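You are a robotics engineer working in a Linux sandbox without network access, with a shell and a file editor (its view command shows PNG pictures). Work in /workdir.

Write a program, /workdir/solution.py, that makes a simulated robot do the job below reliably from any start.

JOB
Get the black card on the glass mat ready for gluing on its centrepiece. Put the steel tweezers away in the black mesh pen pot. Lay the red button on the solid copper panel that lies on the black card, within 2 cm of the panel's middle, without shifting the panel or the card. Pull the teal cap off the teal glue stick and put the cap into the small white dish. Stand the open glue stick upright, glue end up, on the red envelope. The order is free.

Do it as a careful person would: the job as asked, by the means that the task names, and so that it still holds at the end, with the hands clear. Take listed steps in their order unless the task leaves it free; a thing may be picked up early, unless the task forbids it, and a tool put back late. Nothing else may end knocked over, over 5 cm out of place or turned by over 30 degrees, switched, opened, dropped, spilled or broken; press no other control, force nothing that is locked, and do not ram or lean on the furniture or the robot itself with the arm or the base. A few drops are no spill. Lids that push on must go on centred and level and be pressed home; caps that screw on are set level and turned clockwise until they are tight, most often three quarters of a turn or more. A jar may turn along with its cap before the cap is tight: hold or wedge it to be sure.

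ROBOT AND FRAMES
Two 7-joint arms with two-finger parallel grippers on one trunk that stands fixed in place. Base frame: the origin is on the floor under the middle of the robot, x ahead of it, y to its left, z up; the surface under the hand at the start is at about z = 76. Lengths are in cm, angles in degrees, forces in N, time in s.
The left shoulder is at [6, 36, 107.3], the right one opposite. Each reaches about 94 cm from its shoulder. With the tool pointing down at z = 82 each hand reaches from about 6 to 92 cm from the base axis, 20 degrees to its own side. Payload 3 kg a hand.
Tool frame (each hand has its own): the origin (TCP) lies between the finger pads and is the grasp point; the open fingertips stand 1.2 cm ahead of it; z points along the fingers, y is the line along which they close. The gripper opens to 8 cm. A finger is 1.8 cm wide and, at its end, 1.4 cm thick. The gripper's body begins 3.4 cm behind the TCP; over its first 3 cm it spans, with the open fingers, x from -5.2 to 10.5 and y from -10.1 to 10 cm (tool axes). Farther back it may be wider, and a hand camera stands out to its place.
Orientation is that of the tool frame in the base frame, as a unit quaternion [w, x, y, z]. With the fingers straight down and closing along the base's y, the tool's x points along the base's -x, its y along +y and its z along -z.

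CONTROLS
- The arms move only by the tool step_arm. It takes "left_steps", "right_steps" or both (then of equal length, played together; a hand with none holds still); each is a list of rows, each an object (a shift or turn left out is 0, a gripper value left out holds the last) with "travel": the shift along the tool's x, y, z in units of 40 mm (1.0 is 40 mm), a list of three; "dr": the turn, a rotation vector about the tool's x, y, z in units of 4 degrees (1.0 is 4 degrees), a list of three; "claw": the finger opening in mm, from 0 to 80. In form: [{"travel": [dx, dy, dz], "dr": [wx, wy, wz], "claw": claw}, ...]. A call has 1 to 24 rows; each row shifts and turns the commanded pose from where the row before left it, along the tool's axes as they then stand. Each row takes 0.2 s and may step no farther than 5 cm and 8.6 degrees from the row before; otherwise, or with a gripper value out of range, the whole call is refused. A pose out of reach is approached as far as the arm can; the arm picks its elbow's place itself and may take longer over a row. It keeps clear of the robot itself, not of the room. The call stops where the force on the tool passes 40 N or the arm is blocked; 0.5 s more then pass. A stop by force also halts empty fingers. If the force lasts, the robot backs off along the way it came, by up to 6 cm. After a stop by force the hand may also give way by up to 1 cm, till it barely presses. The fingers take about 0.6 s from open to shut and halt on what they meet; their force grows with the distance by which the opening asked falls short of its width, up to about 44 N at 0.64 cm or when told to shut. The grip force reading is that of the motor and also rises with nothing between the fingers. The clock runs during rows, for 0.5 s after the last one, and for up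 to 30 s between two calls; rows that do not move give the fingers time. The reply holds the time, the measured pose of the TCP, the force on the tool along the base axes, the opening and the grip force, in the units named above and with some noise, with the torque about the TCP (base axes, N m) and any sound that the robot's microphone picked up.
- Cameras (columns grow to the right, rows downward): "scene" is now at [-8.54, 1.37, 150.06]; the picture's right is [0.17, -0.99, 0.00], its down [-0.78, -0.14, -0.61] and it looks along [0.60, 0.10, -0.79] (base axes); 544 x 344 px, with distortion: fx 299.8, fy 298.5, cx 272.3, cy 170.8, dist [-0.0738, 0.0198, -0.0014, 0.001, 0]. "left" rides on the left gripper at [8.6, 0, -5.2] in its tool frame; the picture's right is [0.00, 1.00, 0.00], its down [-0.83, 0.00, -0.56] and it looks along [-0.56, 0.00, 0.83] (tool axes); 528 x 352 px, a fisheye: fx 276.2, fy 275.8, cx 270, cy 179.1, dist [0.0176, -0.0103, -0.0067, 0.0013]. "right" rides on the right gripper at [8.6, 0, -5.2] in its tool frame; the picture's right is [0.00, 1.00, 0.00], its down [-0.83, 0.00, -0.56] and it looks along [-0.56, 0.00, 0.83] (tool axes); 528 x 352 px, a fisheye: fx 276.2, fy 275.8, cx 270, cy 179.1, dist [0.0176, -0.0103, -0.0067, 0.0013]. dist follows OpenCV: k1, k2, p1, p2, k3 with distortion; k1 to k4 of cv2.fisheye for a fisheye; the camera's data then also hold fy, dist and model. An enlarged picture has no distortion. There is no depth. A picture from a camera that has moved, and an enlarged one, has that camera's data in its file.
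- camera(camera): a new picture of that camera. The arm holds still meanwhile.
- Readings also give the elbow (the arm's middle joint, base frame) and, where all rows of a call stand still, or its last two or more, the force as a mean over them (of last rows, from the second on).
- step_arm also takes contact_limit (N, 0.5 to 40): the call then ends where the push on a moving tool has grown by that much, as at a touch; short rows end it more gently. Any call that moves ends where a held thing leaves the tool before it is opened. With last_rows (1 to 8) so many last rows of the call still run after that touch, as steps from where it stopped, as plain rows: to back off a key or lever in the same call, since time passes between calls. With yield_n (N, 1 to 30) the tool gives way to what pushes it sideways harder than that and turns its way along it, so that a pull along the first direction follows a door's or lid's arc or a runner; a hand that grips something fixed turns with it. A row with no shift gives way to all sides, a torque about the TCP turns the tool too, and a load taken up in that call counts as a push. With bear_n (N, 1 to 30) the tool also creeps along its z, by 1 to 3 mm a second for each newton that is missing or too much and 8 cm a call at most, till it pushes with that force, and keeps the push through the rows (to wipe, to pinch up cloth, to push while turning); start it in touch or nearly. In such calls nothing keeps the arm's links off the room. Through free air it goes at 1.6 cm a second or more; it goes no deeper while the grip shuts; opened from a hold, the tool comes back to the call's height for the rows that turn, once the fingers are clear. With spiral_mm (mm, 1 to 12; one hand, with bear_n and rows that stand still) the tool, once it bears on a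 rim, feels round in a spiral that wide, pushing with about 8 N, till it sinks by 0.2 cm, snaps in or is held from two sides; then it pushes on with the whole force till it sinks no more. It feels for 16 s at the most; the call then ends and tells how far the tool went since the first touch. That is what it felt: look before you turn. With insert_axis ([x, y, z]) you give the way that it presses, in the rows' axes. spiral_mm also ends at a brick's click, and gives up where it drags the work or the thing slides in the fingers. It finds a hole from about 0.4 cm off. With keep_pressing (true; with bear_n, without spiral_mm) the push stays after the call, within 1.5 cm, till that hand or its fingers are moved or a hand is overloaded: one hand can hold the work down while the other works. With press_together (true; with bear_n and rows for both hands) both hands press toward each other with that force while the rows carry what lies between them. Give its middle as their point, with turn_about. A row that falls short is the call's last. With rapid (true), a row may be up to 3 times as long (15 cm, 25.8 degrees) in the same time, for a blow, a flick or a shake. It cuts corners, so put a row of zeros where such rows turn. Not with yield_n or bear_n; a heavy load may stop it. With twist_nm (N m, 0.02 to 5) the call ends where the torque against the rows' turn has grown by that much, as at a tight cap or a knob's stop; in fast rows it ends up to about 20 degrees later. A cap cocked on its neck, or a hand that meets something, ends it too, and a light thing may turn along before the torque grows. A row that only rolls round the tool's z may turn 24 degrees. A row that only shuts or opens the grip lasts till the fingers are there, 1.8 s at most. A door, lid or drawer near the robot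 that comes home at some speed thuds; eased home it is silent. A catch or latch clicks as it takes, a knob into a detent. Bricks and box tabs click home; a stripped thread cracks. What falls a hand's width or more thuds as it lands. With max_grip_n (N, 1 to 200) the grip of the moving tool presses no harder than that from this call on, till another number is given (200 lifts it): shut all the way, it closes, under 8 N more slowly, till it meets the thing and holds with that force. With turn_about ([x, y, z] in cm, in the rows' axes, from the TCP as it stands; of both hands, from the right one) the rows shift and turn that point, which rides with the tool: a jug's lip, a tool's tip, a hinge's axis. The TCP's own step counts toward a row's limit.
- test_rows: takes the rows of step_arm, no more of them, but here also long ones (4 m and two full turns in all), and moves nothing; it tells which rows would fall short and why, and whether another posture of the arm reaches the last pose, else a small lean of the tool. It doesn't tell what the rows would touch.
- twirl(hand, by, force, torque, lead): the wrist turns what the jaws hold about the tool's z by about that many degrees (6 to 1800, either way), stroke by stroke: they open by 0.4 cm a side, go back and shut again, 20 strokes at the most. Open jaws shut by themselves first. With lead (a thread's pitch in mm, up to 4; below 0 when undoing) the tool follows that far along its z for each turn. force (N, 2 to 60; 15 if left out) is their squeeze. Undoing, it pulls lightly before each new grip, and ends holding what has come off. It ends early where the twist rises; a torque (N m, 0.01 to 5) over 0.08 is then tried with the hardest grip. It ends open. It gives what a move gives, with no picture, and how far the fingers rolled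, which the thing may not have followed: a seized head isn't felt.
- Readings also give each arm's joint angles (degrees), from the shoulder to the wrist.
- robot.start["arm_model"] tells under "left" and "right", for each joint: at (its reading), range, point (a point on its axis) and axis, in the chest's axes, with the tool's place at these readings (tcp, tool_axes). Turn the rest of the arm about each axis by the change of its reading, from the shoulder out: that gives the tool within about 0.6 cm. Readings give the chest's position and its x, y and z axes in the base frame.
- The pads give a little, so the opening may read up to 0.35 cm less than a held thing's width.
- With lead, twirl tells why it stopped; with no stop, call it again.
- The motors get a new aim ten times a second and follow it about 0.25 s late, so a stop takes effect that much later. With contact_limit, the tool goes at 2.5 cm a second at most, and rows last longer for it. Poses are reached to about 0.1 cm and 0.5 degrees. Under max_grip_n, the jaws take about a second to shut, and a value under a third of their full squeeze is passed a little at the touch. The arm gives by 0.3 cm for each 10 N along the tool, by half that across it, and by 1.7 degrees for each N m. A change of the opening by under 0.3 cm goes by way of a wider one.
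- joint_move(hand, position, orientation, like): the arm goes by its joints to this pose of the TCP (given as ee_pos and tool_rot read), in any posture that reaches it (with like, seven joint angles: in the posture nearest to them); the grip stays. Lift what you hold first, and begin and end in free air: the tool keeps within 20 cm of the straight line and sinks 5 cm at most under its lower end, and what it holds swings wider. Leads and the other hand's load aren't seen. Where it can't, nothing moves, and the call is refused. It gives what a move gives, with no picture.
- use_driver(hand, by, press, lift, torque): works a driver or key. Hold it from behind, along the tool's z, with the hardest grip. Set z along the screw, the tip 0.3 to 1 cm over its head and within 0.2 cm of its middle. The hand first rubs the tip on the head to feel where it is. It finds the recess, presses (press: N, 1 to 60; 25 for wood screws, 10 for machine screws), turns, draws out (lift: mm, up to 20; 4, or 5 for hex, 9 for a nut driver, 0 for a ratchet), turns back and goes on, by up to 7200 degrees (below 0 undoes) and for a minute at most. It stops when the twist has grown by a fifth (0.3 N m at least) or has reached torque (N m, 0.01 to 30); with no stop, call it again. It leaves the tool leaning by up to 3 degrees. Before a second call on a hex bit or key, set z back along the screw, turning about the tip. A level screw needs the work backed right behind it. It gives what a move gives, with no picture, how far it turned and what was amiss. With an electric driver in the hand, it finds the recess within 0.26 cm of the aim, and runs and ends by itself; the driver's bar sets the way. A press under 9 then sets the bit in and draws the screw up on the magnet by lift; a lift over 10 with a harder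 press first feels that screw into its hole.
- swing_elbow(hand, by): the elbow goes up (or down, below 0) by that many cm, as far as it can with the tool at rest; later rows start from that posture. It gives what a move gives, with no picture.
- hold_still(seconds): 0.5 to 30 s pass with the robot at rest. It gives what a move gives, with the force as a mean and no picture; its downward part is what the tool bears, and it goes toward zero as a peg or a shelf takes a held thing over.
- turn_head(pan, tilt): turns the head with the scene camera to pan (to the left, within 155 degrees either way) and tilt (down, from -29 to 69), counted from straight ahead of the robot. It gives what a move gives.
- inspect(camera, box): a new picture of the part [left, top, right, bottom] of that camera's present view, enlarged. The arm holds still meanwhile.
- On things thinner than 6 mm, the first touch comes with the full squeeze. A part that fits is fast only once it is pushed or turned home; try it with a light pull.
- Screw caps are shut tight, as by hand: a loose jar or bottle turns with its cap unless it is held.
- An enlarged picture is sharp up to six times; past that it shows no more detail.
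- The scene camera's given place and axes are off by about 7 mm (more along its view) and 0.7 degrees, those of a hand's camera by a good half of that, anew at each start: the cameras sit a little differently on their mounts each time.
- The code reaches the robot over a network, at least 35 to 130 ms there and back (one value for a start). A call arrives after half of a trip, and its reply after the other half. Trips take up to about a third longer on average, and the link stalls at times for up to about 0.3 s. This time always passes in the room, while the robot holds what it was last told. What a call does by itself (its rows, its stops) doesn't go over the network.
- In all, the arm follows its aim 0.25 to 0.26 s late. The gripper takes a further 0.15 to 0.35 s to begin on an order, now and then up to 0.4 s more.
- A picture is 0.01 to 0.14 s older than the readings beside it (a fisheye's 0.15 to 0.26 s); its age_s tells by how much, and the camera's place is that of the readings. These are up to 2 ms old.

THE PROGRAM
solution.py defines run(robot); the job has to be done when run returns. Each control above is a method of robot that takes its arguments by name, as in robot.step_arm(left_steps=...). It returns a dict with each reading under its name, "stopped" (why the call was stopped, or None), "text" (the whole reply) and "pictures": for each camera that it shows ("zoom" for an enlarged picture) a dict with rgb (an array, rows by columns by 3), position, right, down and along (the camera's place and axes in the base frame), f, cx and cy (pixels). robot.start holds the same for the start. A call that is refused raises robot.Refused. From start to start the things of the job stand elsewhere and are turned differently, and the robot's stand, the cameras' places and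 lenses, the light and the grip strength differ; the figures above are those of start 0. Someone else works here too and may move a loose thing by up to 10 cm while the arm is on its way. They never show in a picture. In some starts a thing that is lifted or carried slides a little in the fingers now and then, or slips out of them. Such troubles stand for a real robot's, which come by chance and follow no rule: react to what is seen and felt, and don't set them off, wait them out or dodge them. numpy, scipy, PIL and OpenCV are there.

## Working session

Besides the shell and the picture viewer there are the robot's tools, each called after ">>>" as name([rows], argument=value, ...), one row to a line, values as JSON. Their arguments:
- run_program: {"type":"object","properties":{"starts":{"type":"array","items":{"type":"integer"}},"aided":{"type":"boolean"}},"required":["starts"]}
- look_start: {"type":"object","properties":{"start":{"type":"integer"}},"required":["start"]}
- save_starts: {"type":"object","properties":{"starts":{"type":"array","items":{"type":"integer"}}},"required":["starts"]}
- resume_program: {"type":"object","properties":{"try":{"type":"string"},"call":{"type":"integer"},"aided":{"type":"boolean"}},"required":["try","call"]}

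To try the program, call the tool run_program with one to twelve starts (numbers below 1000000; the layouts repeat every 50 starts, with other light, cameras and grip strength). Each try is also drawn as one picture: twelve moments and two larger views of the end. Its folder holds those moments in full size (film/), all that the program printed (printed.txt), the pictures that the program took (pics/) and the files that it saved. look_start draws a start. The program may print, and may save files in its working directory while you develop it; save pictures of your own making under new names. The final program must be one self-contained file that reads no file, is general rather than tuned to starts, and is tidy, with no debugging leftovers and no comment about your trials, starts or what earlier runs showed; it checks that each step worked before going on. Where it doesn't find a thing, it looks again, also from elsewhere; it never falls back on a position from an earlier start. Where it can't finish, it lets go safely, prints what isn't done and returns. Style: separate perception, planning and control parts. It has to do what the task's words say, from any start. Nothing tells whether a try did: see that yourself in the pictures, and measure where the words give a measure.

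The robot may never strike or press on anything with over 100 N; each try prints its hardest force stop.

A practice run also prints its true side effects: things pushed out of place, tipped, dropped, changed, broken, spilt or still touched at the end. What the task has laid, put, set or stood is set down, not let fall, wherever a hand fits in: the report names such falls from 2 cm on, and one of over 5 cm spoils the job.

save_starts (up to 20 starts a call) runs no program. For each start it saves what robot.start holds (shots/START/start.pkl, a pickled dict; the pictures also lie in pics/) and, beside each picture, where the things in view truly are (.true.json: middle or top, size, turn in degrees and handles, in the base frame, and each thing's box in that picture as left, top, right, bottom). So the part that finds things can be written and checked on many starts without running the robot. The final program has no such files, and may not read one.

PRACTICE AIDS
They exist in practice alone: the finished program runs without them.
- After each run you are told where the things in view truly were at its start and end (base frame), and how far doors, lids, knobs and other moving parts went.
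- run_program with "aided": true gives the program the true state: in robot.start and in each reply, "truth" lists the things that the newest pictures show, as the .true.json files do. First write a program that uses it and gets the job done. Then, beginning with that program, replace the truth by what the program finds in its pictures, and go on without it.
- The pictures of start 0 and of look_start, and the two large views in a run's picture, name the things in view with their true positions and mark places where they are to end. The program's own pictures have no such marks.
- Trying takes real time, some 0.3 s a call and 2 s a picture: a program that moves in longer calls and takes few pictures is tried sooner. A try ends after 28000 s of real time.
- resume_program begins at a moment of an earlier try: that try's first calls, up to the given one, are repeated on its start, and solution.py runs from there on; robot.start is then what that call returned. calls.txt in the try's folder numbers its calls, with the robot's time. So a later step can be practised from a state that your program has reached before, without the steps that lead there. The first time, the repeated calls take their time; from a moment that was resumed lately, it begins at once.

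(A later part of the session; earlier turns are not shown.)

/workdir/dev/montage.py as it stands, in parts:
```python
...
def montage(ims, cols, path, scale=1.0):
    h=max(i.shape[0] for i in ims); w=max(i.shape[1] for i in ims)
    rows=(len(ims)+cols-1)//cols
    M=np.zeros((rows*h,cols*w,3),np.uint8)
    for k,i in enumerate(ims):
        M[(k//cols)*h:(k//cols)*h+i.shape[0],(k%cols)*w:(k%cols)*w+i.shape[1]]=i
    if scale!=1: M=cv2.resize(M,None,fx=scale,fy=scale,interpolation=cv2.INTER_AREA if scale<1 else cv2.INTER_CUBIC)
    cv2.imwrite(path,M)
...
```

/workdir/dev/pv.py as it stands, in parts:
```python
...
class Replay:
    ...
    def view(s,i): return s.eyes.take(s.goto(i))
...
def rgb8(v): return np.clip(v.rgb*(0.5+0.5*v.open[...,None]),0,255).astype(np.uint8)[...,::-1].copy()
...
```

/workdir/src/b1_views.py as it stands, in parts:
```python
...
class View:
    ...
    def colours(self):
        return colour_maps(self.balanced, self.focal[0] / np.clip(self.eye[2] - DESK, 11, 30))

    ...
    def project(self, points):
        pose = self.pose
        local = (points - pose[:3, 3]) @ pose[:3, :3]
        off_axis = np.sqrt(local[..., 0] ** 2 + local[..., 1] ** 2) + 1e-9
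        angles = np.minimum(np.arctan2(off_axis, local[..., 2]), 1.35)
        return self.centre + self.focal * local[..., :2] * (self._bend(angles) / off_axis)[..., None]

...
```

```bash
cd /workdir && cat src/c2_grips.py; cat dev/pv.py dev/t8.py dev/spy.py dev/drops4.py; ls runs | tail -12
```

```text
# ---- Where to put the hand: candidate reaches for each step of the job ----------------

CAP_GRIP_PITCH, CAP_GRIP_HEIGHT = 45.0, 8.5
BODY_GRIP_PITCH, BODY_GRIP_HEIGHT = 20.0, 4.5
HANDLE_GRIP = 5.0  # from the tweezers' middle
PULL = 3.4
MOST_SLIDE = 3.2  # of a load in the fingers
YAWS = range(0, 360, 15)
HOVER = {'button': 3.0, 'tweezers': 12.0, 'stick': 8.0, 'cap': 11.0}  # how high a thing is carried
OPENING = {'button': 4.2, 'tweezers': 3.4, 'stick': 5.0, 'cap': 4.6}
RELEASE = {'button': 1.8, 'tweezers': 1.0, 'stick': 1.8, 'cap': 1.0}  # by how much the fingers open to let go
WIDTH = {'button': (1.6, 2.4), 'tweezers': (0.45, 1.5), 'stick': (2.0, 2.8), 'cap': (2.0, 3.6)}


def lookouts(sign, kind):
    """Tool poses from which the hand on that side sees the desk: as usual, from elsewhere, or its far end."""
    middle, aside, end = 7 + 15 * sign, 7 + 21 * sign, 4 + 52 * sign
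    places = {'usual': [(71, middle, 0), (53, middle, 0), (36, middle, 0), (46, middle, 180)],
              'elsewhere': [(41, aside, -90 * sign), (72, aside, -90 * sign), (58, middle, 180),
                            (72, aside, 90 * sign), (41, aside, 90 * sign)],
              'ends': [(36, end, 0), (54, end, 0), (70, end - 8 * sign, 0), (40, end + 12 * sign, 180)]}[kind]
    height = TRAVEL_HEIGHT - 2 * (kind == 'elsewhere')
    return [shift((x, y, height)) @ turn(Z, yaw) @ POINTING_DOWN for x, y, yaw in places]


def side_grip(pitch, height):
    """A grip on the stick in its own frame, from -x, with the camera toward the glue end."""
    return frame(height * Z, np.cos(np.radians(pitch)) * X - np.sin(np.radians(pitch)) * Z, Z)


def flat_grip(spot, yaw, lean, roll=0.0):
    """Fingertips on a surface at spot. With lean > 0 the hand leans over toward its camera."""
    pose = turn(Z, yaw) @ POINTING_DOWN @ turn(Y, -lean) @ turn(X, roll)
    toe = np.array([np.clip(lean / 30, -0.62, 0.62), 0, FINGERTIP])
    lowest_corner = np.array([0.9 * np.sign(lean), 0, FINGERTIP])
    pose[:3, 3] = spot - pose[:3, :3] @ toe
    pose[2, 3] = spot[2] - pose[2, :3] @ lowest_corner
    return pose


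def from_above(grip, cost):
    return Reach([backed(grip, 14.0), backed(grip, 3.5), grip], cost)


def bearing(direction):
    return np.degrees(np.arctan2(direction[1], direction[0]))


def button_grips(button):
    """The more the hand leans, the less of the thin button its fingers get."""
    return [from_above(flat_grip(button.at, yaw, lean), abs(lean) / 15 + (lean / 12) ** 2)
            for yaw in YAWS for lean in (0, 6, 12, 18, 24, 30, -6, -12, -20, -30, -42)]


def tweezers_grips(tweezers):
    along, under = tweezers.pose[:3, 0], tweezers.at - Z * TWEEZERS_HEIGHT / 2
    return [from_above(flat_grip(under + along * offset, bearing(along) + about, lean, roll),
                       abs(lean) / 20 + abs(roll) / 3 + about / 90 + cost)
            for about in (0, 180) for lean in (0, 8, 14, 20, 26, 31, -10, -20, -30)
            for offset, cost in ((0, 0.0), (-1.2, 0.4), (-3.0, 4.0), (3.0, 8.0)) for roll in (0, -5, 5)]


def standing_grips(thing):
    """On the upright cap from above, on the capped stick by its cap, on the open stick by its body."""
    if thing.name == 'cap':
        upper_half = shift(thing.at + 0.7 * Z)
        return [from_above(upper_half @ turn(Z, yaw) @ POINTING_DOWN @ turn(Y, lean), abs(lean - 25) / 30)
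                for yaw in YAWS for lean in (0, 25, 45)]
    pitch, height = (CAP_GRIP_PITCH, CAP_GRIP_HEIGHT) if thing.capped else (BODY_GRIP_PITCH + 4, BODY_GRIP_HEIGHT)
    return [Reach([lifted(backed(pose, 7), 4), backed(pose, 4.2), pose])
            for yaw in YAWS for pose in [shift(thing.at) @ turn(Z, yaw) @ side_grip(pitch, height)]]


def lying_grips(thing):
    """On the lying stick or cap. A grip in which it cannot be stood up only serves to lay it somewhere better."""
    axis, reaches = thing.pose[:3, 2], []
    places = [(along, 0.5) for along in (BODY_GRIP_HEIGHT, 5.3, 3.7, 2.3, 1.0, 7.5)]
    if thing.name == 'cap':
        places = [(along, over) for over in (0.5, 1.05) for along in (0.45, 0.1)]
    for (rank, (along, over)), way, lean in itertools.product(enumerate(places), (1, -1), (30, 22, 0, -22, -45)):
        grip = frame(thing.at + along * axis + over * Z, -Z, way * axis) @ turn(Y, -lean)
        stands = can_stand(replace(thing, pose=inverse(grip) @ thing.pose))
        reaches.append(from_above(grip, 0.4 * rank + abs(lean - 22) / 40 + 6 * (not stands)))
    if thing.name == 'cap':
        reaches += [from_above(frame(thing.at + 0.5 * Z, -Z, way * np.cross(axis, Z)) @ turn(Y, -lean), 8.0)
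                    for way in (1, -1) for lean in (22, 0, -22)]
    return reaches


def toes(opening):
    """The outer corners of the fingertips in the tool frame."""
    return np.array([(x, side * (opening / 2 + 1.4), FINGERTIP) for x in (-0.9, 0.9) for side in (-1, 1)])


def over_ledge(grip, opening, thing, mat):
    """How far the open fingertips would stand out over the desk's edge, or onto the mat from beside it."""
    corners = carry(grip, toes(opening))
    within = (np.divide(MAT_SIZE, 2) - np.abs(carry(inverse(mat.pose), np.vstack([thing.at, corners]))[:, :2])).min(1)
    onto_mat = within[1:].max() + 0.5 if within[0] < 0 else 0.0
    return max(0.0, onto_mat, mat.at[0] - DESK_EDGE - corners[:, 0].min()) * (corners[:, 2].min() < MAT + 0.5)


def turn_about(point, angle):
    return shift(point) @ turn(Z, angle) @ shift(-point)


def squared(thing, grip):
    """A lying thing as the closing fingers turn it."""
    if not thing.lying:
        return thing
    axis = thing.pose[:3, 0 if thing.name == 'tweezers' else 2]
    slant = (bearing(grip[:3, 1]) - bearing(axis) + 45) % 90 - 45
    return replace(thing, pose=turn_about(carry(grip, FINGERTIP * Z[None])[0], slant) @ thing.pose)


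def slanted(reaches, thing, room):
    """The same grips at a slant to a lying thing, where it has room to be turned square."""
    options, balls = [], thing.balls()
    for reach, slant in itertools.product(reaches, (-42, -22, 22, 42)):
        swing = turn_about(carry(reach.poses[-1], FINGERTIP * Z[None])[0], slant)
        poses = [swing @ pose for pose in reach.poses]
        before, after = (room.distance(carry(pose, balls[:, :3])) - balls[:, 3]
                         for pose in (thing.pose, squared(thing, poses[-1]).pose))
        if after.min() > min(0.0, before.min() - 0.3):
            options.append(Reach(poses, reach.cost + abs(slant) / 20))
    return options


def grips_on(thing, opening, mat, slant_in=None):
    """Ways to pick a thing up, as reaches through a far look, a near look and the grip.

    slant_in: the room, if the grips are to be at a slant.
    """
    round_grips = standing_grips if thing.upright else lying_grips
    reaches = {'button': button_grips, 'tweezers': tweezers_grips}.get(thing.name, round_grips)(thing)
    if slant_in is not None and thing.lying:
        reaches = slanted(reaches, thing, slant_in)
    return [replace(reach, cost=reach.cost + 3 * over_ledge(reach.poses[-1], opening, thing, mat)) for reach in reaches]


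def can_stand(load):
    """Whether a held thing can be put right side up in the grip that the hand has on it."""
    hand = inverse(load.pose)
    if load.name == 'stick':
        return hand[2, 2] < -0.25 and hand[2, 0] > 0 and hand[2, 3] > 3.5
    return load.name != 'cap' or hand[2, 2] < -0.45


def rests(load, lying_too):
    """How a held thing may be set down, as (its pose over a spot at the origin, cost).

    The cap may be let go a little tilted, since it rights itself; the tweezers, with their points on the desk.
    """
    if load.name == 'button':
        return [(np.eye(4), 0.0)]
    if load.name == 'tweezers':
        points = shift(TWEEZERS_LENGTH / 2 * X)
        return [(shift(Z * TWEEZERS_HEIGHT / 2) @ inverse(points) @ turn(Y, -slope) @ points @ turn(X, roll), slope / 3)
                for slope in (0, 22, 33) for roll in (0, 180)]
    outward = inverse(load.pose)[:3, 2] * [-1, -1, 0] + 1e-6 * X  # from the thing's axis toward the hand
    turns = []
    if can_stand(load):
        tilts = (0, 8, 16) if load.name == 'cap' else (0,)
        turns += [(turn(unit(np.cross(outward, Z)), tilt), tilt / 5) for tilt in tilts]
    if lying_too:
        turns += [(inverse(frame((0, 0, 0), outward, Z)), 5.0)]
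    below, options = CAP_LENGTH / 2 * (load.name == 'cap'), []
    for rest, cost in turns:
        height = below * abs(rest[2, 2]) + CAP_RADIUS * np.hypot(rest[2, 0], rest[2, 1])
        middle = carry(rest, load.balls()[:, :3]).mean(0) * [1, 1, 0]
        options.append((shift(height * Z - middle) @ rest, cost))
    return options


def set_downs(load, spots, lying_too=False):
    """Ways to set the held thing on one of the spots, given as (point on the surface, cost)."""
    reaches = []
    for (spot, cost), (rest, rest_cost), yaw in itertools.product(spots, rests(load, lying_too), YAWS):
        tool = shift(spot) @ turn(Z, yaw) @ rest @ inverse(load.pose)
        look = lifted(tool, HOVER[load.name])
        if load.name == 'stick' and rest[2, 2] > 0.8:
            look = shift(-7 * unit(tool[:3, 2] * [1, 1, 0])) @ look
        reaches.append(Reach([look, lifted(tool, min(MOST_SLIDE, HOVER[load.name] - 1)), tool], cost + rest_cost))
    return reaches


def spots_on(place):
    """Where to set a thing down on the panel, the dish or the envelope, as (point, cost)."""
    if place.name != 'envelope':
        return [(place.at + Z * DISH_FLOOR * (place.name == 'dish'), 0.0)]
    return [(carry(place.pose, np.array([[u, v, 0]]))[0], np.hypot(u, v) / 4)
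            for u, v in itertools.product((0, -2.5, 2.5, -4.5, 4.5), (0, -2.2, 2.2))]


def free_spots(things):
    """Bare places on the near part of the desk, as (point, cost)."""
    x, y, _ = things['mat'].at
    spots = np.array([[x - DESK_EDGE + inward, y + across, DESK]
                      for inward in (12, 16, 20) for across in range(-32, 33, 4)])
    free = np.full(len(spots), 12.0)
    for thing in things.values():
        radius = {'envelope': 8, 'dish': 8, 'pot': 8}.get(thing.name, 4)
        free = np.minimum(free, level_distance(spots, thing.at) - radius)
    costs = (12 - free) / 4 + np.abs(spots[:, 1]) / 30
    return [(spots[i], costs[i]) for i in np.argsort(costs)[:8]]


def ways_aside(load, things, rooms):
    """Ways to set the load on a bare place; a round thing so that an arm in one of the rooms can stand it up."""
    reaches = set_downs(load, free_spots(things), lying_too=True)
    laid = {i: replace(load, pose=reach.poses[-1] @ load.pose) for i, reach in enumerate(reaches)}
    regrips = [replace(min(lying_grips(thing), key=lambda grip: grip.cost), tag=i)
               for i, thing in laid.items() if not thing.upright]
    costs = {i: 10.0 * (not thing.upright) for i, thing in laid.items()}
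    for regrip in (regrip for room in rooms for regrip in rate(regrips, room)):
        costs[regrip.tag] = min(costs[regrip.tag], regrip.cost)
    return [replace(reach, cost=reach.cost + costs[i]) for i, reach in enumerate(reaches)]


def ways_into_pot(load, pot):
    """Ways to lower the tweezers point first into the pot, clear of pens and wall, the fingers over the rim."""
    spots = np.array([pot.at + radius * heading(angle) for radius in (0.6, 1.3, 1.9, 2.4) for angle in YAWS])
    lines = spots[:, None] + Z * np.arange(0.5, 13.5, 0.5)[:, None]
    free = POT_FOOT_RADIUS - 0.1 - level_distance(spots, pot.at)
    for foot, top in pot.pens:
        free = np.minimum(free, distance_to_rod(lines, foot, top).min(1) - PEN_RADIUS)
    chosen = []
    for i in np.argsort(-free):
        if len(chosen) < 4 and all(level_distance(spots[i], spots[j]) > 1.5 for j in chosen):
            chosen.append(i)
    reaches = []
    for i, yaw in itertools.product(chosen, YAWS):
        hanging = frame(spots[i] + Z * (POT_FLOOR + TWEEZERS_LENGTH / 2), heading(yaw), Z)
        tool = hanging @ inverse(load.pose)
        tool = lifted(tool, max(0.0, pot.at[2] + POT_HEIGHT + 0.6 - carry(tool, toes(3.0))[:, 2].min()))
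        reaches.append(Reach([lifted(tool, 14.0), lifted(tool, 1.6), tool], 5 * (free.max() - free[i])))
    return reaches


def ways_to_place(load, place):
    return ways_into_pot(load, place) if place.name == 'pot' else set_downs(load, spots_on(place))


def hands_clearance(a, b):
    """Distance between two hands' bodies at these poses."""
    points = carry(inverse(a) @ b, HAND_POINTS)
    return min(np.linalg.norm(points - np.clip(points, low, high), axis=1).min() for low, high in HAND_BOXES)


def last_grip(name):
    """The grip, in the thing's frame, in which the stick or the tweezers go to their place."""
    return side_grip(BODY_GRIP_PITCH, BODY_GRIP_HEIGHT) if name == 'stick' else frame(HANDLE_GRIP * X, -X, Z)


def second_grips(load):
    """For the other hand: (grip in the held thing's frame, cost), clear of the hand that holds it."""
    holder = inverse(load.pose)
    if load.name == 'stick':
        facing = bearing(holder[:3, 2]) + 180
        return [(turn(Z, facing) @ last_grip('stick'), 0.0)]
    if holder[0, 3] > HANDLE_GRIP - 3.2:
        return []
    grips = [(last_grip('tweezers') @ turn(Z, roll) @ turn(Y, pitch), abs(pitch) / 10 + roll / 600)
             for roll in (0, 180) for pitch in (0, -15, 15)]
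    clear = [(grip, cost) for grip, cost in grips
             if min(hands_clearance(holder, backed(grip, back)) for back in (0, 2, 4, 6)) > 1.0]
    return sorted(clear, key=lambda option: option[1])[:2]


def meetings(load, toward, things):
    """Ways for two hands to meet on a held thing: (holder's reach, other hand's reach).

    toward is the side (+1 left, -1 right) from which the other hand comes. The holder's
    reach is the way by which it will leave, backward.
    """
    holder = inverse(load.pose)
    goal = things['envelope' if load.name == 'stick' else 'pot'].at
    grips, pairs = second_grips(load), []
    for x, y, rise, yaw in itertools.product((36, 44, 52), (-10, 0, 10, 20), (3, 9, 15), (0, -25, 25, -50, 50)):
        spot = np.array([x, y, MAT + rise])
        if level_distance(spot, things['panel'].at) < 13:
            continue
        cost = rise / 12 + abs(yaw) / 100 + level_distance(spot, goal) / 60
        if load.name == 'stick':
            facing = bearing(holder[:3, 2])
            places = [shift(spot) @ turn(Z, 90 * toward + yaw - facing)]
        else:
            places = [shift(spot + 6 * Z) @ turn(Z, 90 * toward + yaw) @ turn(Y, -slope) for slope in (30, 50)]
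        for place, (grip, grip_cost) in itertools.product(places, grips):
            first, second = place @ holder, place @ grip
            leave = lifted(first, PULL) if load.name == 'stick' else backed(first, 3.0)
            pairs.append((Reach([backed(leave, 6), leave, first], cost, len(pairs)),
                          Reach([backed(second, 7), backed(second, 3.5), second], cost + grip_cost, len(pairs))))
    return pairs


# offline harness for perception
import sys,glob,time,pickle,os
sys.path.insert(0,'/workdir/dev')
from shots import load; from montage import montage
for f in ['src/a_common.py']+sorted(glob.glob('/workdir/src/b*.py'))+['src/c_planning.py','src/c2_grips.py','src/d_control.py']:
    exec(compile(open(os.path.join('/workdir',f)).read(),f,'exec'),globals())
exec(open('/workdir/dev/truth_eyes.py').read().split('class Eyes')[0])
time.sleep=lambda s:None
def runs(pat='0*'):
    return [os.path.basename(os.path.dirname(p)) for p in sorted(glob.glob(f'/workdir/runs/{pat}/shots.pkl')) if int(os.path.basename(os.path.dirname(p))[:3])>=9]
class StubArm:
    def __init__(s,side,d): s.side=side; s.model=ArmModel(d['arm_model'][side],np.array(d['shots'][0]['state']['chest position']))
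    def at(s,sh):
        st=sh['state']; s.pose=read_pose(st,s.side); s.gap=st[s.side+'_finger_gap']; s.posture=np.array(st[s.side+'_joint angles'],float)
        l=sh['loads'].get(s.side); s.load=Thing(l[0],l[1].copy(),l[2]) if l else None
    def held(s): return replace(s.load,pose=s.pose@s.load.pose)
class Replay:
    def __init__(s,run,cache=True):
        s.run=run; s.d=load(run); s.shots=s.d['shots']; s.arms={k:StubArm(k,s.d) for k in ('left','right')}; s.eyes=Eyes(s,list(s.arms.values())); s.queue=[]
        s.first=[i for i,_ in itertools.takewhile(lambda p: p[1]['stack'][-3]=='survey',enumerate(s.shots))]
        s.last=[i for i,_ in itertools.takewhile(lambda p: p[1]['stack'][-3]=='survey',reversed(list(enumerate(s.shots))))][::-1]
        p=f'runs/{run}/cal.pkl'
        if cache and os.path.exists(p):
            c,s.eyes.mat=pickle.load(open(p,'rb'))
            for k,(m,g) in c.items(): s.eyes.cameras[s.arms[k]].mount=m; s.eyes.cameras[s.arms[k]].gains=g
        else:
            s.eyes.calibrate([s.view(i) for i in s.first]); pickle.dump(({a.side:(c.mount,c.gains) for a,c in s.eyes.cameras.items()},s.eyes.mat),open(p,'wb'))
    def camera(s,camera): sh=s.queue.pop(0); assert sh['side']==camera; return sh
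    def goto(s,*idx):
        s.queue=[s.shots[i] for i in idx]
        for a in s.arms.values(): a.at(s.queue[0])
        return s.arms[s.queue[0]['side']]
    def view(s,i): return s.eyes.take(s.goto(i))
    def truth(s,idx):
        T={}
        for i in idx: T.update(s.shots[i]['truth'])
        return T
def rgb8(v): return np.clip(v.rgb*(0.5+0.5*v.open[...,None]),0,255).astype(np.uint8)[...,::-1].copy()
def draw(im,v,shape,pose,col=(0,255,0)):
    for p in v.project(carry(pose,outline(shape,pose,v)[0])):
        if np.abs(p).max()<2000: cv2.circle(im,(int(p[0]*8),int(p[1]*8)),6,col,-1,cv2.LINE_AA,3)
    return im

LOG=[]; _loc=locate
def locate(views,shape,*a):
    r=_loc(views,shape,*a); LOG.append((shape,)+tuple(r)); return r
from pv import *
# t8.py run callnumber... : shows the shots
d=load(sys.argv[1]); ns=[int(a) for a in sys.argv[2:]]
ims=[]
for sh in d['shots']:
    if sh['n'] in ns:
        ims.append(sh['pic']['rgb'][...,::-1].copy())
        print(sh['n'],{k:(t['centre'],t.get('tilt'),t.get('size')) for k,t in sh['truth'].items() if k in('small dish','glue stick cap')})
montage(ims,3,'view/a.png',1.0)
# ---- dev: log every call
import pickle, time, traceback
np.set_printoptions(precision=2,suppress=True,linewidth=200)
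_NAMES={'button':'button','tweezers':'steel craft tweezers','pot':'pen pot','stick':'glue stick','cap':'glue stick cap','dish':'small dish','panel':'copper spacer panel','envelope':'red envelope'}
class Spy:
    def __init__(s,robot):
        s.r=robot; s.start=robot.start; s.Refused=robot.Refused; s.n=0; s.log=open('calls.log','w'); s.shots=[]; s.job=None; s.state=dict(robot.start); s.seen={}; s.t0=time.process_time()
    def __getattr__(s,name):
        f=getattr(s.r,name)
        def g(**kw):
            s.n+=1
            try: rep=f(**kw)
            except s.Refused as e:
                s.log.write(f'{s.n} {name} REFUSED {e}\n'); print(f'[{s.n}] REFUSED {name} {e}'); raise
            s.state.update(rep)
            who=kw.get('hand') or ('left' if 'left_steps' in kw else 'right' if 'right_steps' in kw else None)
            stack=[fr.name for fr in traceback.extract_stack()[:-1] if fr.name not in ('<module>','run','_step','_run','<lambda>')][-4:]
            line=f'{s.n} t={s.state["time_s"]} {name} {">".join(stack)}'
            if who: line+=f' {who} {rep[who+"_ee_pos"]} gap {rep[who+"_finger_gap"]} F {rep[who+"_contact_force"]} J {[round(j) for j in rep[who+"_joint angles"]]} {rep["stopped"] or ""} {rep.get("heard","")}'
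            T={t['name']:t for t in rep.get('truth',[])} if rep.get('pictures') else {}
            if rep.get('heard') and rep['heard']!='pop': print(f'[{s.n}] heard {rep["heard"]}')
            if rep.get('pictures'):
                loads={a.side:(a.load.name,a.load.pose.copy(),a.load.capped) for a in s.job.arms if a.load} if s.job else {}
                s.shots.append(dict(n=s.n,kw=kw,stack=stack,pictures=rep['pictures'],truth=T,loads=loads,state={k:v for k,v in s.state.items() if k not in('pictures','truth','text','arm_model')}))
                for side,(nm,pose,_) in loads.items():
                    t=T.get(_NAMES[nm])
                    if t:
                        tool=read_pose(s.state,side); mid=pose[:3,3]+pose[:3,2]*{'stick':4.35,'button':0.2}.get(nm,0)
                        err=(inverse(tool)@np.r_[t['centre'],1])[:3]-mid
                        line+=f' | {nm} in {side}: off {err} tilt {t["tilt"]}'
                        if np.abs(err).max()>0.4: print(f'[{s.n}] ~~ {nm} in {side} off {err} tilt {t["tilt"]}')
                for nm,t in T.items():
                    if nm in s.seen and np.linalg.norm(np.array(t['centre'])-s.seen[nm])>0.25 and nm not in [_NAMES[k] for k in ('button','tweezers','stick','cap')]+['tweezer leg'] and 'gel pen' not in nm and 'copper o' not in nm and 'chip' not in nm: print(f'[{s.n}] ~~ {nm} moved {s.seen[nm]} -> {t["centre"]}')
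                    s.seen[nm]=np.array(t['centre'])
            s.log.write(line+'\n'); s.log.flush()
            return rep
        return g
def _watch(spy):
    # compares what the eyes report with the truth
    def truth_of(): 
        T={}
        for sh in spy.shots: T.update(sh['truth'])
        return T
    def report(kind,found):
        T=truth_of(); out=[]
        for n,th in found.items():
            t=T.get(_NAMES.get(n))
            if t is None: continue
            mid=th.at+th.pose[:3,2]*(4.35 if n=='stick' else 0); e=level_distance(mid,t['centre'])
            if e>0.5 and (n!='tweezers' or th.upright): out.append(f'{n} seen {mid} true {t["centre"]}')
            if n=='tweezers' and th.upright and th.pose[:3,0]@heading(t['yaw']+180.)<0.995: out.append(f'tweezers turn off {th.pose[:3,0]} yaw {t["yaw"]}')
        if out: print(f'[{spy.n}] ~~ {kind}:','; '.join(out))
        return found
    s0,c0,l0=Eyes.survey,Eyes.close_look,locate
    Eyes.survey=lambda s,*a: report('survey',s0(s,*a)); Eyes.close_look=lambda s,*a: report('look',c0(s,*a))
    def loc(views,shape,*a):
        r=l0(views,shape,*a); spy.log.write(f'     locate {shape.colour} {round(shape.reach,1)} {len(shape.yaws)} {None if r[0] is None else r[0][:3,3]} {r[1]:.2f} / {shape.enough:.2f}\n'); return r
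    globals()['locate']=loc
def run(robot):
    spy=Spy(robot)
    if 'locate' in globals(): _watch(spy)
    import builtins; globals()['print']=lambda *a: builtins.print(*a) if str(a[0]).startswith('[') else builtins.print(f'[{spy.n}]',*a)
    try:
        spy.job=job=Job(spy); job.work(); job.finish()
    finally:
        for sh in spy.shots:
            for p in sh['pictures'].values(): p['rgb']=cv2.imencode('.png',p['rgb'])[1]
        pickle.dump(dict(shots=spy.shots,arm_model=robot.start.get('arm_model')),open('shots.pkl','wb'))
        print('cpu',round(time.process_time()-spy.t0,1))

# ---- dev: forced slides and a forced fall of the capped stick
import os
_rng=np.random.default_rng(int.from_bytes(os.urandom(4),'little'))
_mode=[str(_rng.choice(['lift','meet','fall'],p=[.25,.25,.5]))]; _skip=[]
_grip0,_barely0,_carry0=Arm.grip,Job.barely_holds,Job.carry_on
def _grip(s,thing,*a):
    ok=_grip0(s,thing,*a)
    if ok and thing.capped and thing.upright and _mode and _mode[0]!='fall':
        m=_mode.pop(); print('!! forced slide',m); load=s.load; s.load=None
        s._step([{'claw':32.0}]); s.move(lifted(s.aim,2.15),step=0.5); s._step([{'claw':0.0}]); s.load=load; print('!! gap',s.gap,s.width)
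        if m=='meet': _skip.append(1)
    return ok
def _barely(s,arm):
    if _skip: _skip.pop(); return False
    return _barely0(s,arm)
_low=set()
def _carry(s,arm):
    if arm.load.capped and _mode and _mode[0]=='fall':
        _mode.pop(); arm.move(lifted(arm.aim,_rng.uniform(0,3))@turn(Y,_rng.uniform(-25,25))@turn(X,_rng.uniform(-20,20))); print('!! forced slip',arm.held().at.round(1))
        arm.robot.step_arm(**{arm.side+'_steps':[{'claw':10*(arm.gap+1.5)}]})
        rep=arm.robot.step_arm(**{arm.side+'_steps':[{'claw':0.0}]}); arm.readings.update(rep); arm.aim=arm.pose; arm.check_load()
    if arm.load.name in('stick','cap') and not arm.load.capped and arm.load.name not in _low:
        _low.add(arm.load.name); d=_rng.uniform(-1.2,2.6 if arm.load.name=='stick' else 1.5); print('!! believed higher by',round(d,1),arm.load.name); arm.load.pose=arm.load.pose@shift(d*Z)
    return _carry0(s,arm)
Arm.grip,Job.barely_holds,Job.carry_on=_grip,_barely,_carry
037_start503
037_start511
037_start524
037_start527
038_start551
038_start554
038_start556
038_start559
038_start562
038_start566
038_start571
038_start578
```

```bash
cd /workdir && head -30 runs/038_start556/calls.log | cut -c1-260; echo; cat runs/038_start556/printed.txt | head -40; echo ------; cat runs/038_start562/printed.txt | head -70
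```

```text
1 t=1.8 step_arm work>survey>tour>move left [60.02, 30.94, 99.15] gap 8.01 F [0.0, 0.0, 0.6] J [5, 4, 0, 125, 0, 50, 5]  
2 t=2.9 joint_move swing>travel><genexpr>>swing right [57.32, -18.4, 106.21] gap 7.97 F [0.0, -0.2, 0.1] J [16, 0, 3, 120, 0, 60, 19] stopped (right hand): the arm was blocked (hand on something outside); the commanded pose is now the measured one 
3 t=3.9 joint_move swing>travel><genexpr>>swing right [57.05, -18.78, 106.08] gap 7.97 F [-1.0, 0.1, 0.9] J [16, -1, 3, 121, 0, 60, 18] stopped (right hand): the arm was blocked (hand on something outside); the commanded pose is now the measured one 
4 t=4.9 joint_move swing>travel><genexpr>>swing right [56.82, -19.18, 105.97] gap 7.97 F [-0.5, -0.6, 1.4] J [16, -1, 3, 121, -1, 60, 17] stopped (right hand): the arm was blocked (hand on something outside); the commanded pose is now the measured one 
5 t=5.9 joint_move swing>travel><genexpr>>swing right [56.35, -20.46, 105.45] gap 7.97 F [0.2, 0.3, 0.1] J [15, -2, 2, 123, -1, 60, 15] stopped (right hand): the arm was blocked (hand on something outside); the commanded pose is now the measured one 
6 t=6.9 joint_move swing>travel><genexpr>>swing right [56.04, -22.26, 105.1] gap 7.97 F [0.0, 0.3, 0.4] J [14, -3, 2, 125, -1, 59, 14] stopped (right hand): the arm was blocked; the commanded pose is now the measured one 
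7 t=7.9 joint_move swing>travel><genexpr>>swing right [55.92, -23.15, 104.88] gap 7.97 F [-0.4, -0.4, 0.0] J [14, -3, 1, 126, -2, 59, 13] stopped (right hand): the arm was blocked (hand on something outside); the commanded pose is now the measured one 
8 t=9.2 joint_move swing>travel><genexpr>>swing right [48.78, -42.71, 101.98] gap 7.97 F [0.7, 0.2, -0.1] J [-5, -16, -3, 144, -3, 53, -8]  
9 t=10.7 joint_move swing>travel><genexpr>>swing right [35.96, -54.03, 99.98] gap 7.97 F [0.8, 0.3, -0.5] J [-24, -30, -8, 160, -5, 51, -27]  
10 t=11.8 joint_move tour>travel><genexpr>>swing left [52.99, 21.96, 99.01] gap 8.01 F [0.0, 0.9, 0.6] J [11, -4, 6, 136, 0, 48, 16]  
11 t=11.8 camera work>survey>tour>take
12 t=13.8 joint_move tour>travel><genexpr>>swing left [35.97, 22.0, 98.97] gap 8.01 F [-0.4, -0.3, 0.2] J [15, -34, 11, 164, 8, 50, 19]  
13 t=13.8 camera work>survey>tour>take
14 t=17.2 joint_move tour>travel><genexpr>>swing left [40.83, 21.64, 99.43] gap 8.01 F [0.1, -0.5, -0.6] J [16, -24, 7, 156, 4, 48, -71]  
15 t=20.1 joint_move tour>travel><genexpr>>swing left [46.04, 22.03, 99.01] gap 8.01 F [-0.1, -0.1, -0.4] J [16, -15, 4, 148, 1, 47, -162]  
16 t=20.1 camera work>survey>tour>take
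17 t=24.5 joint_move swing>travel><genexpr>>swing left [36.01, 54.0, 99.95] gap 8.01 F [0.7, 0.9, -0.4] J [-24, -30, -7, 160, -5, 51, -27]  
18 t=26.5 joint_move tour>travel><genexpr>>swing right [60.3, -40.04, 99.5] gap 7.97 F [-0.9, 0.0, 0.6] J [-6, 5, 2, 125, -5, 51, 0]  
19 t=28.4 joint_move tour>travel><genexpr>>swing right [70.97, -7.95, 99.01] gap 7.97 F [0.0, -0.2, 0.5] J [18, 33, 7, 84, -4, 64, 26]  
20 t=28.4 camera work>survey>tour>take
21 t=30.8 joint_move tour>travel><genexpr>>swing right [52.98, -7.98, 99.04] gap 7.97 F [0.9, 0.3, -0.5] J [20, 5, 11, 125, -1, 50, 32]  
22 t=30.8 camera work>survey>tour>take
23 t=32.7 joint_move tour>travel><genexpr>>swing right [35.97, -8.02, 98.95] gap 7.97 F [0.5, 0.0, 0.3] J [26, -18, 17, 150, 7, 47, 38]  
24 t=32.7 camera work>survey>tour>take
25 t=36.1 joint_move tour>travel><genexpr>>swing right [40.82, -7.61, 99.28] gap 7.97 F [-0.5, -0.6, 0.3] J [27, -11, 12, 143, 3, 48, -53]  
26 t=39.0 joint_move tour>travel><genexpr>>swing right [46.01, -8.02, 99.03] gap 7.97 F [0.1, -0.3, 0.0] J [26, -4, 9, 136, 1, 48, -146]  
27 t=39.0 camera work>survey>tour>take
     locate grey 35.9 18 [69.   14.52 76.5 ] 0.66 / 0.45
     locate black 7.4 1 [33.8  -8.68 76.  ] 0.69 / 0.50
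     locate teal 5.2 1 [80.2  50.97 76.  ] 0.24 / 0.48

[2] setback: the right arm was stopped (stopped (right hand): the arm was blocked (hand on something outside); the commanded pose is now the measured one)
[3] setback: the right arm was stopped (stopped (right hand): the arm was blocked (hand on something outside); the commanded pose is now the measured one)
[4] setback: the right arm was stopped (stopped (right hand): the arm was blocked (hand on something outside); the commanded pose is now the measured one)
[5] setback: the right arm was stopped (stopped (right hand): the arm was blocked (hand on something outside); the commanded pose is now the measured one)
[6] setback: the right arm was stopped (stopped (right hand): the arm was blocked; the commanded pose is now the measured one)
[7] setback: the right arm was stopped (stopped (right hand): the arm was blocked (hand on something outside); the commanded pose is now the measured one)
[33] things have changed on the way to the button; planning anew
[42] holding the button
[52] set the button down
[67] holding the tweezers
[92] set the tweezers down
[101] !! forced slide meet
[104] !! gap 2.32 2.38
[105] holding the stick
[107] ~~ stick in right off [-1.27  0.41  1.8 ] tilt 5
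[113] set the stick down
[113] setback: the stick slid in the fingers
[121] holding the stick
[133] pulled the cap off
[133] !! believed higher by 1.0 stick
[133] setback: no way to reach it clear of other things
[133] setback: no way to reach it clear of other things
[133] setback: no way to reach it clear of other things
[133] setback: no way to reach it clear of other things
[145] ~~ cap in right off [ 0.47 -0.06  0.38] tilt 46
[145] set the stick down
[145] !! believed higher by -0.9 cap
[150] ~~ cap in right off [ 1.1  -0.13 -0.29] tilt 1
[152] ~~ cap in right off [ 1.18 -0.05 -0.34] tilt 1
[157] set the cap down
[170] holding the stick
[179] set the stick down
[202] done: the button on the middle of the copper panel
[202] done: the tweezers in the pen pot
[202] done: the open glue stick upright on the envelope
[202] done: the cap in the dish
[202] cpu 153.6
------
[28] things have changed on the way to the button; planning anew
[37] holding the button
[47] set the button down
[59] holding the tweezers
[74] heard thud
[74] setback: the tweezers slipped out of the fingers
[119] ~~ survey: tweezers seen [60.67 21.   76.78] true [59.4, 20.1, 77.1]
[125] setback: the tweezers is not in sight
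[169] ~~ survey: tweezers seen [60.81 21.05 76.78] true [59.4, 20.1, 77.1]
[176] !! forced slide lift
[179] !! gap 2.28 2.34
[181] ~~ stick in right off [-1.63  0.03  1.51] tilt 0
[184] setback: the stick slid in the fingers
[192] holding the stick
[204] pulled the cap off
[204] !! believed higher by -0.3 stick
[208] ~~ stick in left off [ 0.4  -0.03 -0.09] tilt 0
[213] set the stick down
[213] !! believed higher by -0.6 cap
[218] ~~ cap in right off [ 0.36  0.   -0.47] tilt 1
[220] ~~ cap in right off [ 0.38 -0.   -0.52] tilt 1
[225] set the cap down
[232] setback: the tweezers is not in sight
[252] ~~ survey: tweezers seen [60.64 20.78 76.78] true [59.4, 20.1, 77.1]
[257] setback: the tweezers is not in sight
[276] ~~ survey: tweezers seen [60.72 20.95 76.78] true [59.4, 20.1, 77.1]
[281] setback: the tweezers is not in sight
[300] ~~ survey: tweezers seen [60.63 20.84 76.78] true [59.4, 20.1, 77.1]
[305] setback: the tweezers is not in sight
[349] ~~ survey: tweezers seen [60.76 21.05 76.78] true [59.4, 20.1, 77.1]
[355] setback: the tweezers is not in sight
[374] ~~ survey: tweezers seen [60.73 20.89 76.78] true [59.4, 20.1, 77.1]
[375] done: the button on the middle of the copper panel
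[375] NOT done: the tweezers in the pen pot
[375] done: the open glue stick upright on the envelope
[375] done: the cap in the dish
[375] cpu 544.9
```

```bash
cd /workdir && grep -n "" runs/038_start562/calls.log | sed -n '95,135p' | cut -c1-250; grep -n "^12[0-9] \|^23[0-2] " -A3 runs/038_start562/calls.log | cut -c1-200 | head -50
```

```text
95:57 t=140.7 step_arm work>pick>feel_down>creep right [71.74, -11.86, 77.7] gap 3.43 F [0.0, 0.2, -0.4] J [15, 50, 6, 88, -7, 42, -34] stopped in row 10 (right hand): the force on the tool changed by as much as was asked; the commanded pose now lies
96:58 t=142.1 step_arm work>pick>_grip>grip right [71.74, -11.86, 77.7] gap 1.15 F [-0.1, -0.5, 1.1] J [15, 50, 6, 88, -7, 42, -34]  
97:59 t=143.9 step_arm work>pick>retreat>move right [71.73, -11.8, 85.31] gap 1.15 F [-0.1, 0.6, 0.8] J [14, 42, 7, 90, -7, 48, -34]  
98:60 t=152.1 step_arm hand_over_tweezers>meet>go_to>move right [43.85, -0.32, 86.29] gap 1.15 F [0.7, 0.4, 0.0] J [-19, 27, 59, 144, 22, 4, -78]  
99:61 t=153.5 step_arm carry_on>hand_over_tweezers>meet>open left [35.99, 53.97, 100.0] gap 3.39 F [0.4, -0.5, 0.2] J [-25, -30, -7, 160, -4, 50, -28]  
100:62 t=155.3 joint_move meet>travel><genexpr>>swing left [42.41, 34.94, 96.0] gap 3.39 F [0.5, -0.4, -0.6] J [-8, -17, -2, 156, 39, 55, 5]  
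101:63 t=157.1 joint_move meet>travel><genexpr>>swing left [44.04, 15.57, 94.48] gap 3.39 F [0.0, -0.2, 0.2] J [4, -4, 6, 152, 81, 60, 37]  
102:64 t=158.3 step_arm carry_on>hand_over_tweezers>meet>move left [43.92, 10.34, 91.46] gap 3.39 F [-1.1, -0.9, 0.6] J [9, 3, 10, 149, 91, 54, 33]  
103:65 t=158.3 camera hand_over_tweezers>meet>look_at_load>take | tweezers in right: off [ 0.32 -0.02  0.09] tilt 29
104:66 t=158.3 camera hand_over_tweezers>meet>look_at_load>take | tweezers in right: off [ 0.27 -0.02 -0.  ] tilt 29
105:67 t=161.2 step_arm carry_on>hand_over_tweezers>meet>creep left [44.01, 7.87, 89.94] gap 3.39 F [0.3, 0.7, -1.1] J [10, 7, 12, 147, 94, 53, 30]  
106:68 t=163.7 step_arm carry_on>hand_over_tweezers>meet>creep left [43.81, 4.38, 88.01] gap 3.39 F [0.1, -0.6, 0.4] J [13, 12, 14, 143, 100, 49, 28]  
107:69 t=164.9 step_arm hand_over_tweezers>meet>_grip>grip left [43.85, 4.39, 88.02] gap 0.88 F [1.2, 1.0, 0.6] J [13, 12, 14, 143, 100, 49, 28]  
108:70 t=165.9 step_arm _carry>carry_on>hand_over_tweezers>open right [43.86, -0.37, 86.3] gap 2.96 F [-0.1, 0.8, -0.7] J [-20, 27, 59, 144, 22, 4, -78]  
109:71 t=167.7 step_arm _carry>carry_on>hand_over_tweezers>move right [44.07, -5.04, 94.08] gap 2.96 F [-0.3, 0.2, -1.1] J [-61, 16, 96, 148, 29, 18, -83]  
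110:72 t=171.4 joint_move swing>travel><genexpr>>swing right [56.07, -35.1, 97.03] gap 2.96 F [0.3, -0.5, -0.7] J [-47, 2, 47, 133, 1, 49, -46]  
111:73 t=173.6 joint_move swing>travel><genexpr>>swing right [35.99, -53.99, 99.98] gap 2.96 F [-0.3, -0.1, 0.1] J [-24, -30, -7, 160, -5, 51, -27]  
112:74 t=178.9 step_arm put_in_place>home_in>go_to>move left [32.4, 2.52, 101.56] gap 0.0 F [-0.6, -0.8, 1.2] J [19, -11, 19, 140, 41, 69, -5] stopped in row 23 (left hand): the held thing left the tool; the commanded pose is now the measured one thu
113:75 t=180.3 step_arm work>survey>tour>open left [32.49, 2.58, 101.53] gap 7.94 F [0.5, 0.6, 0.4] J [19, -11, 19, 140, 41, 69, -5]  
114:76 t=182.2 joint_move tour>travel><genexpr>>swing left [53.02, 22.03, 99.01] gap 7.94 F [-0.4, 0.4, 0.8] J [4, -4, 13, 136, 1, 48, 16]  
115:77 t=182.2 camera work>survey>tour>take
116:78 t=184.3 joint_move tour>travel><genexpr>>swing left [35.97, 22.01, 99.0] gap 7.94 F [0.7, -0.3, -0.5] J [15, -34, 11, 163, 8, 50, 19]  
117:79 t=184.3 camera work>survey>tour>take
118:80 t=187.6 joint_move tour>travel><genexpr>>swing left [40.84, 21.65, 99.48] gap 7.94 F [0.7, 0.5, 0.4] J [15, -24, 7, 156, 4, 49, -71]  
119:81 t=190.5 joint_move tour>travel><genexpr>>swing left [46.0, 22.02, 99.01] gap 7.94 F [0.0, -1.2, 0.3] J [15, -15, 4, 148, 2, 47, -162]  
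120:82 t=190.5 camera work>survey>tour>take
121:83 t=194.9 joint_move swing>travel><genexpr>>swing left [35.97, 54.0, 99.99] gap 7.94 F [-0.1, 0.3, 0.1] J [-24, -30, -7, 160, -4, 51, -28]  
122:84 t=196.1 step_arm work>survey>tour>open right [36.02, -53.96, 99.97] gap 7.96 F [-0.5, 0.5, -0.1] J [-24, -30, -7, 159, -5, 51, -27]  
123:85 t=198.1 joint_move tour>travel><genexpr>>swing right [60.34, -39.96, 99.49] gap 7.96 F [-0.8, 0.7, -0.6] J [-6, 5, 3, 125, -5, 51, 0]  
124:86 t=200.1 joint_move tour>travel><genexpr>>swing right [71.02, -7.96, 98.95] gap 7.96 F [0.3, 0.6, -0.6] J [17, 33, 8, 84, -5, 64, 26]  
125:87 t=200.1 camera work>survey>tour>take
126:88 t=202.4 joint_move tour>travel><genexpr>>swing right [53.05, -8.0, 99.01] gap 7.96 F [-1.1, -0.4, 0.5] J [20, 6, 11, 124, -1, 50, 32]  
127:89 t=202.4 camera work>survey>tour>take
128:90 t=204.4 joint_move tour>travel><genexpr>>swing right [35.97, -7.98, 99.0] gap 7.96 F [-0.1, -0.3, 0.3] J [26, -18, 17, 150, 7, 47, 37]  
129:91 t=204.4 camera work>survey>tour>take
130:92 t=207.7 joint_move tour>travel><genexpr>>swing right [40.77, -7.59, 99.23] gap 7.96 F [-0.1, 0.3, -0.2] J [27, -11, 12, 143, 3, 48, -54]  
131:93 t=210.7 joint_move tour>travel><genexpr>>swing right [46.04, -7.99, 99.03] gap 7.96 F [0.7, 0.4, 0.1] J [27, -4, 8, 136, 1, 48, -146]  
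132:94 t=210.7 camera work>survey>tour>take
133:     locate black 7.4 1 [22.07  1.   76.  ] 0.81 / 0.50
134:     locate teal 5.2 1 [ 39.92 -18.15  76.  ] 0.30 / 0.48
135:     locate teal 5.0 1 [ 39.72 -17.9   76.  ] 0.75 / 0.48
188:120 t=307.2 step_arm work>pick>home_in>open left [36.01, 54.03, 99.98] gap 3.42 F [0.9, 0.0, -0.2] J [-23, -30, -8, 160, -5, 51, -27]  
189:121 t=309.7 joint_move swing>travel><genexpr>>swing right [59.18, -42.55, 98.47] gap 7.96 F [-0.3, -0.4, 0.1] J [0, 4, -7, 127, -1, 49, 40]  
190:122 t=312.1 joint_move swing>travel><genexpr>>swing right [35.94, -54.02, 99.95] gap 7.96 F [-0.1, -0.1, 0.2] J [-24, -30, -8, 160, -5, 51, -27]  
191:123 t=314.0 joint_move swing>travel><genexpr>>swing left [51.69, 43.07, 98.24] gap 3.42 F [0.0, 0.0, 0.9] J [-9, -8, 1, 142, -5, 46, -73]  
192:124 t=315.8 joint_move swing>travel><genexpr>>swing left [60.71, 20.96, 91.69] gap 3.42 F [0.0, 0.0, 0.6] J [2, 16, 14, 123, -6, 42, -119]  
193:125 t=315.8 camera home_in>look_again>close_look>take
194-     locate black 7.4 1 [22.12  0.75 76.  ] 0.57 / 0.50
195-     locate teal 5.0 1 None 0.00 / 0.48
196-     locate steel 7.0 60 [60.83 21.24 76.78] 0.54 / 0.60
197:126 t=318.6 step_arm work>survey>tour>open left [60.69, 21.01, 91.68] gap 8.01 F [-0.1, -0.1, -0.5] J [2, 16, 14, 123, -5, 42, -119]  
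198:127 t=322.7 joint_move tour>travel><genexpr>>swing left [53.02, 22.04, 98.96] gap 8.01 F [0.3, 0.2, -0.8] J [9, -4, 8, 136, 0, 48, 16]  
199:128 t=322.7 camera work>survey>tour>take
200:129 t=324.7 joint_move tour>travel><genexpr>>swing left [36.01, 22.0, 98.99] gap 8.01 F [-0.1, 0.1, 0.9] J [15, -34, 11, 163, 8, 50, 19]  
201-130 t=324.7 camera work>survey>tour>take
202-131 t=328.1 joint_move tour>travel><genexpr>>swing left [40.89, 21.6, 99.46] gap 8.01 F [0.2, -0.8, -0.6] J [15, -24, 7, 156, 4, 48, -71]  
203-132 t=331.0 joint_move tour>travel><genexpr>>swing left [45.95, 21.98, 99.03] gap 8.01 F [-0.3, 0.0, 0.1] J [16, -15, 3, 148, 1, 47, -162]  
--
354:230 t=576.4 joint_move swing>travel><genexpr>>swing left [51.72, 43.1, 98.29] gap 3.41 F [-0.4, -1.1, 0.0] J [-9, -7, 1, 141, -5, 46, -73]  
355:231 t=578.2 joint_move swing>travel><genexpr>>swing left [60.9, 21.0, 91.71] gap 3.41 F [0.4, -0.2, 0.4] J [2, 16, 13, 123, -6, 42, -118]  
356:232 t=578.2 camera home_in>look_again>close_look>take
357-     locate black 7.4 1 [22.32  0.85 76.  ] 0.59 / 0.50
358-     locate teal 5.2 1 [45.67 21.59 76.5 ] 0.24 / 0.48
359-     locate steel 7.0 60 [61.56 21.9  76.78] 0.43 / 0.60
```

```bash
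cd /workdir && dev/py dev/t8.py 038_start562 123 124 125 230 231 232 255 256 257
```

```text
125 {'small dish': ([55.2, -12.8, 77.7], 0, [11.0, 11.0, 2.4])}
232 {'small dish': ([55.2, -12.8, 77.7], 0, [11.0, 11.0, 2.4])}
257 {'small dish': ([55.2, -12.8, 77.7], 0, [11.0, 11.0, 2.4])}
```

View /workdir/view/a.png

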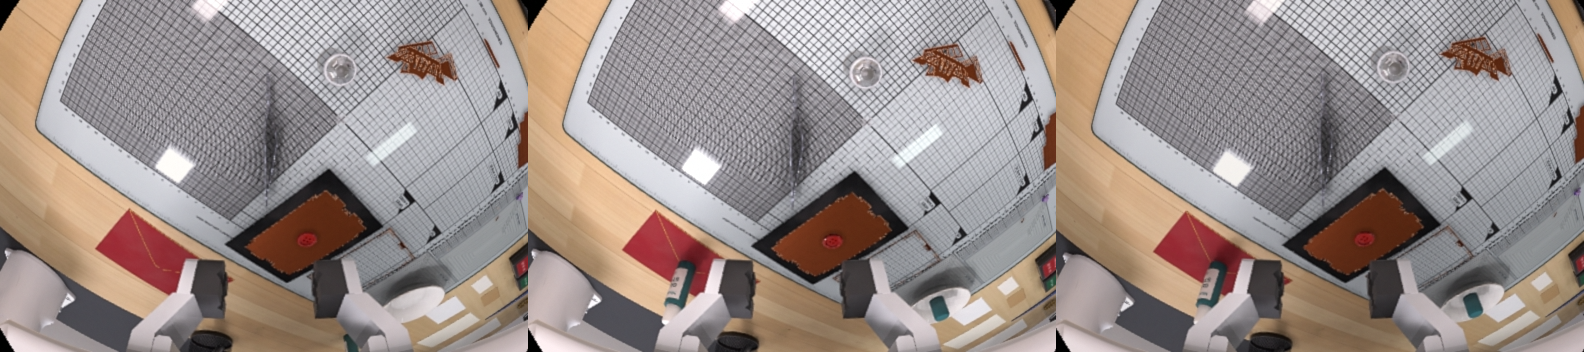

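```bash
cd /workdir && cat > dev/t60.py <<'E'
from pv import *
R=Replay('038_start562')
ims=[]
for i,sh in enumerate(R.shots):
    if sh['n'] in (125,77,128):
        v=R.view(i); t=sh['truth'].get('steel craft tweezers'); print(sh['n'],t); print(sh['truth'].get('tweezer leg'))
        p=v.project(np.array(t['centre'])[None])[0].astype(int)
        x0,y0=max(0,p[0]-80),max(0,p[1]-90)
        a=rgb8(v)[y0:y0+180,x0:x0+160]; b=(np.dstack([v.colours['steel']]*3)*255).astype(np.uint8)[y0:y0+180,x0:x0+160]
        ims+= [cv2.resize(a,None,fx=3,fy=3,interpolation=cv2.INTER_CUBIC),cv2.resize(b,None,fx=3,fy=3)]
montage(ims,4,'view/a.png',1.0)
E
dev/py dev/t60.py
```

```text
77 {'name': 'steel craft tweezers', 'centre': [59.4, 20.1, 77.1], 'size': [12.0, 1.3, 0.5], 'yaw': 42.0, 'tilt': 90, 'foot_top_z': [76.3, 77.9]}
{'name': 'tweezer leg', 'centre': [59.4, 19.6, 77.1], 'moves': 'turns', 'axis': [0.02, 0.02, 1.0], 'pivot': [55.8, 16.9, 77.3], 'now': -0.0, 'shut_open': [0.0, 4.0]}
125 {'name': 'steel craft tweezers', 'centre': [59.4, 20.1, 77.1], 'size': [12.0, 1.3, 0.5], 'yaw': 42.0, 'tilt': 90, 'foot_top_z': [76.3, 77.9]}
{'name': 'tweezer leg', 'centre': [59.4, 19.6, 77.1], 'moves': 'turns', 'axis': [0.02, 0.02, 1.0], 'pivot': [55.8, 16.9, 77.3], 'now': -0.0, 'shut_open': [0.0, 4.0]}
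128 {'name': 'steel craft tweezers', 'centre': [59.4, 20.1, 77.1], 'size': [12.0, 1.3, 0.5], 'yaw': 42.0, 'tilt': 90, 'foot_top_z': [76.3, 77.9]}
{'name': 'tweezer leg', 'centre': [59.4, 19.6, 77.1], 'moves': 'turns', 'axis': [0.02, 0.02, 1.0], 'pivot': [55.8, 16.9, 77.3], 'now': -0.0, 'shut_open': [0.0, 4.0]}
```

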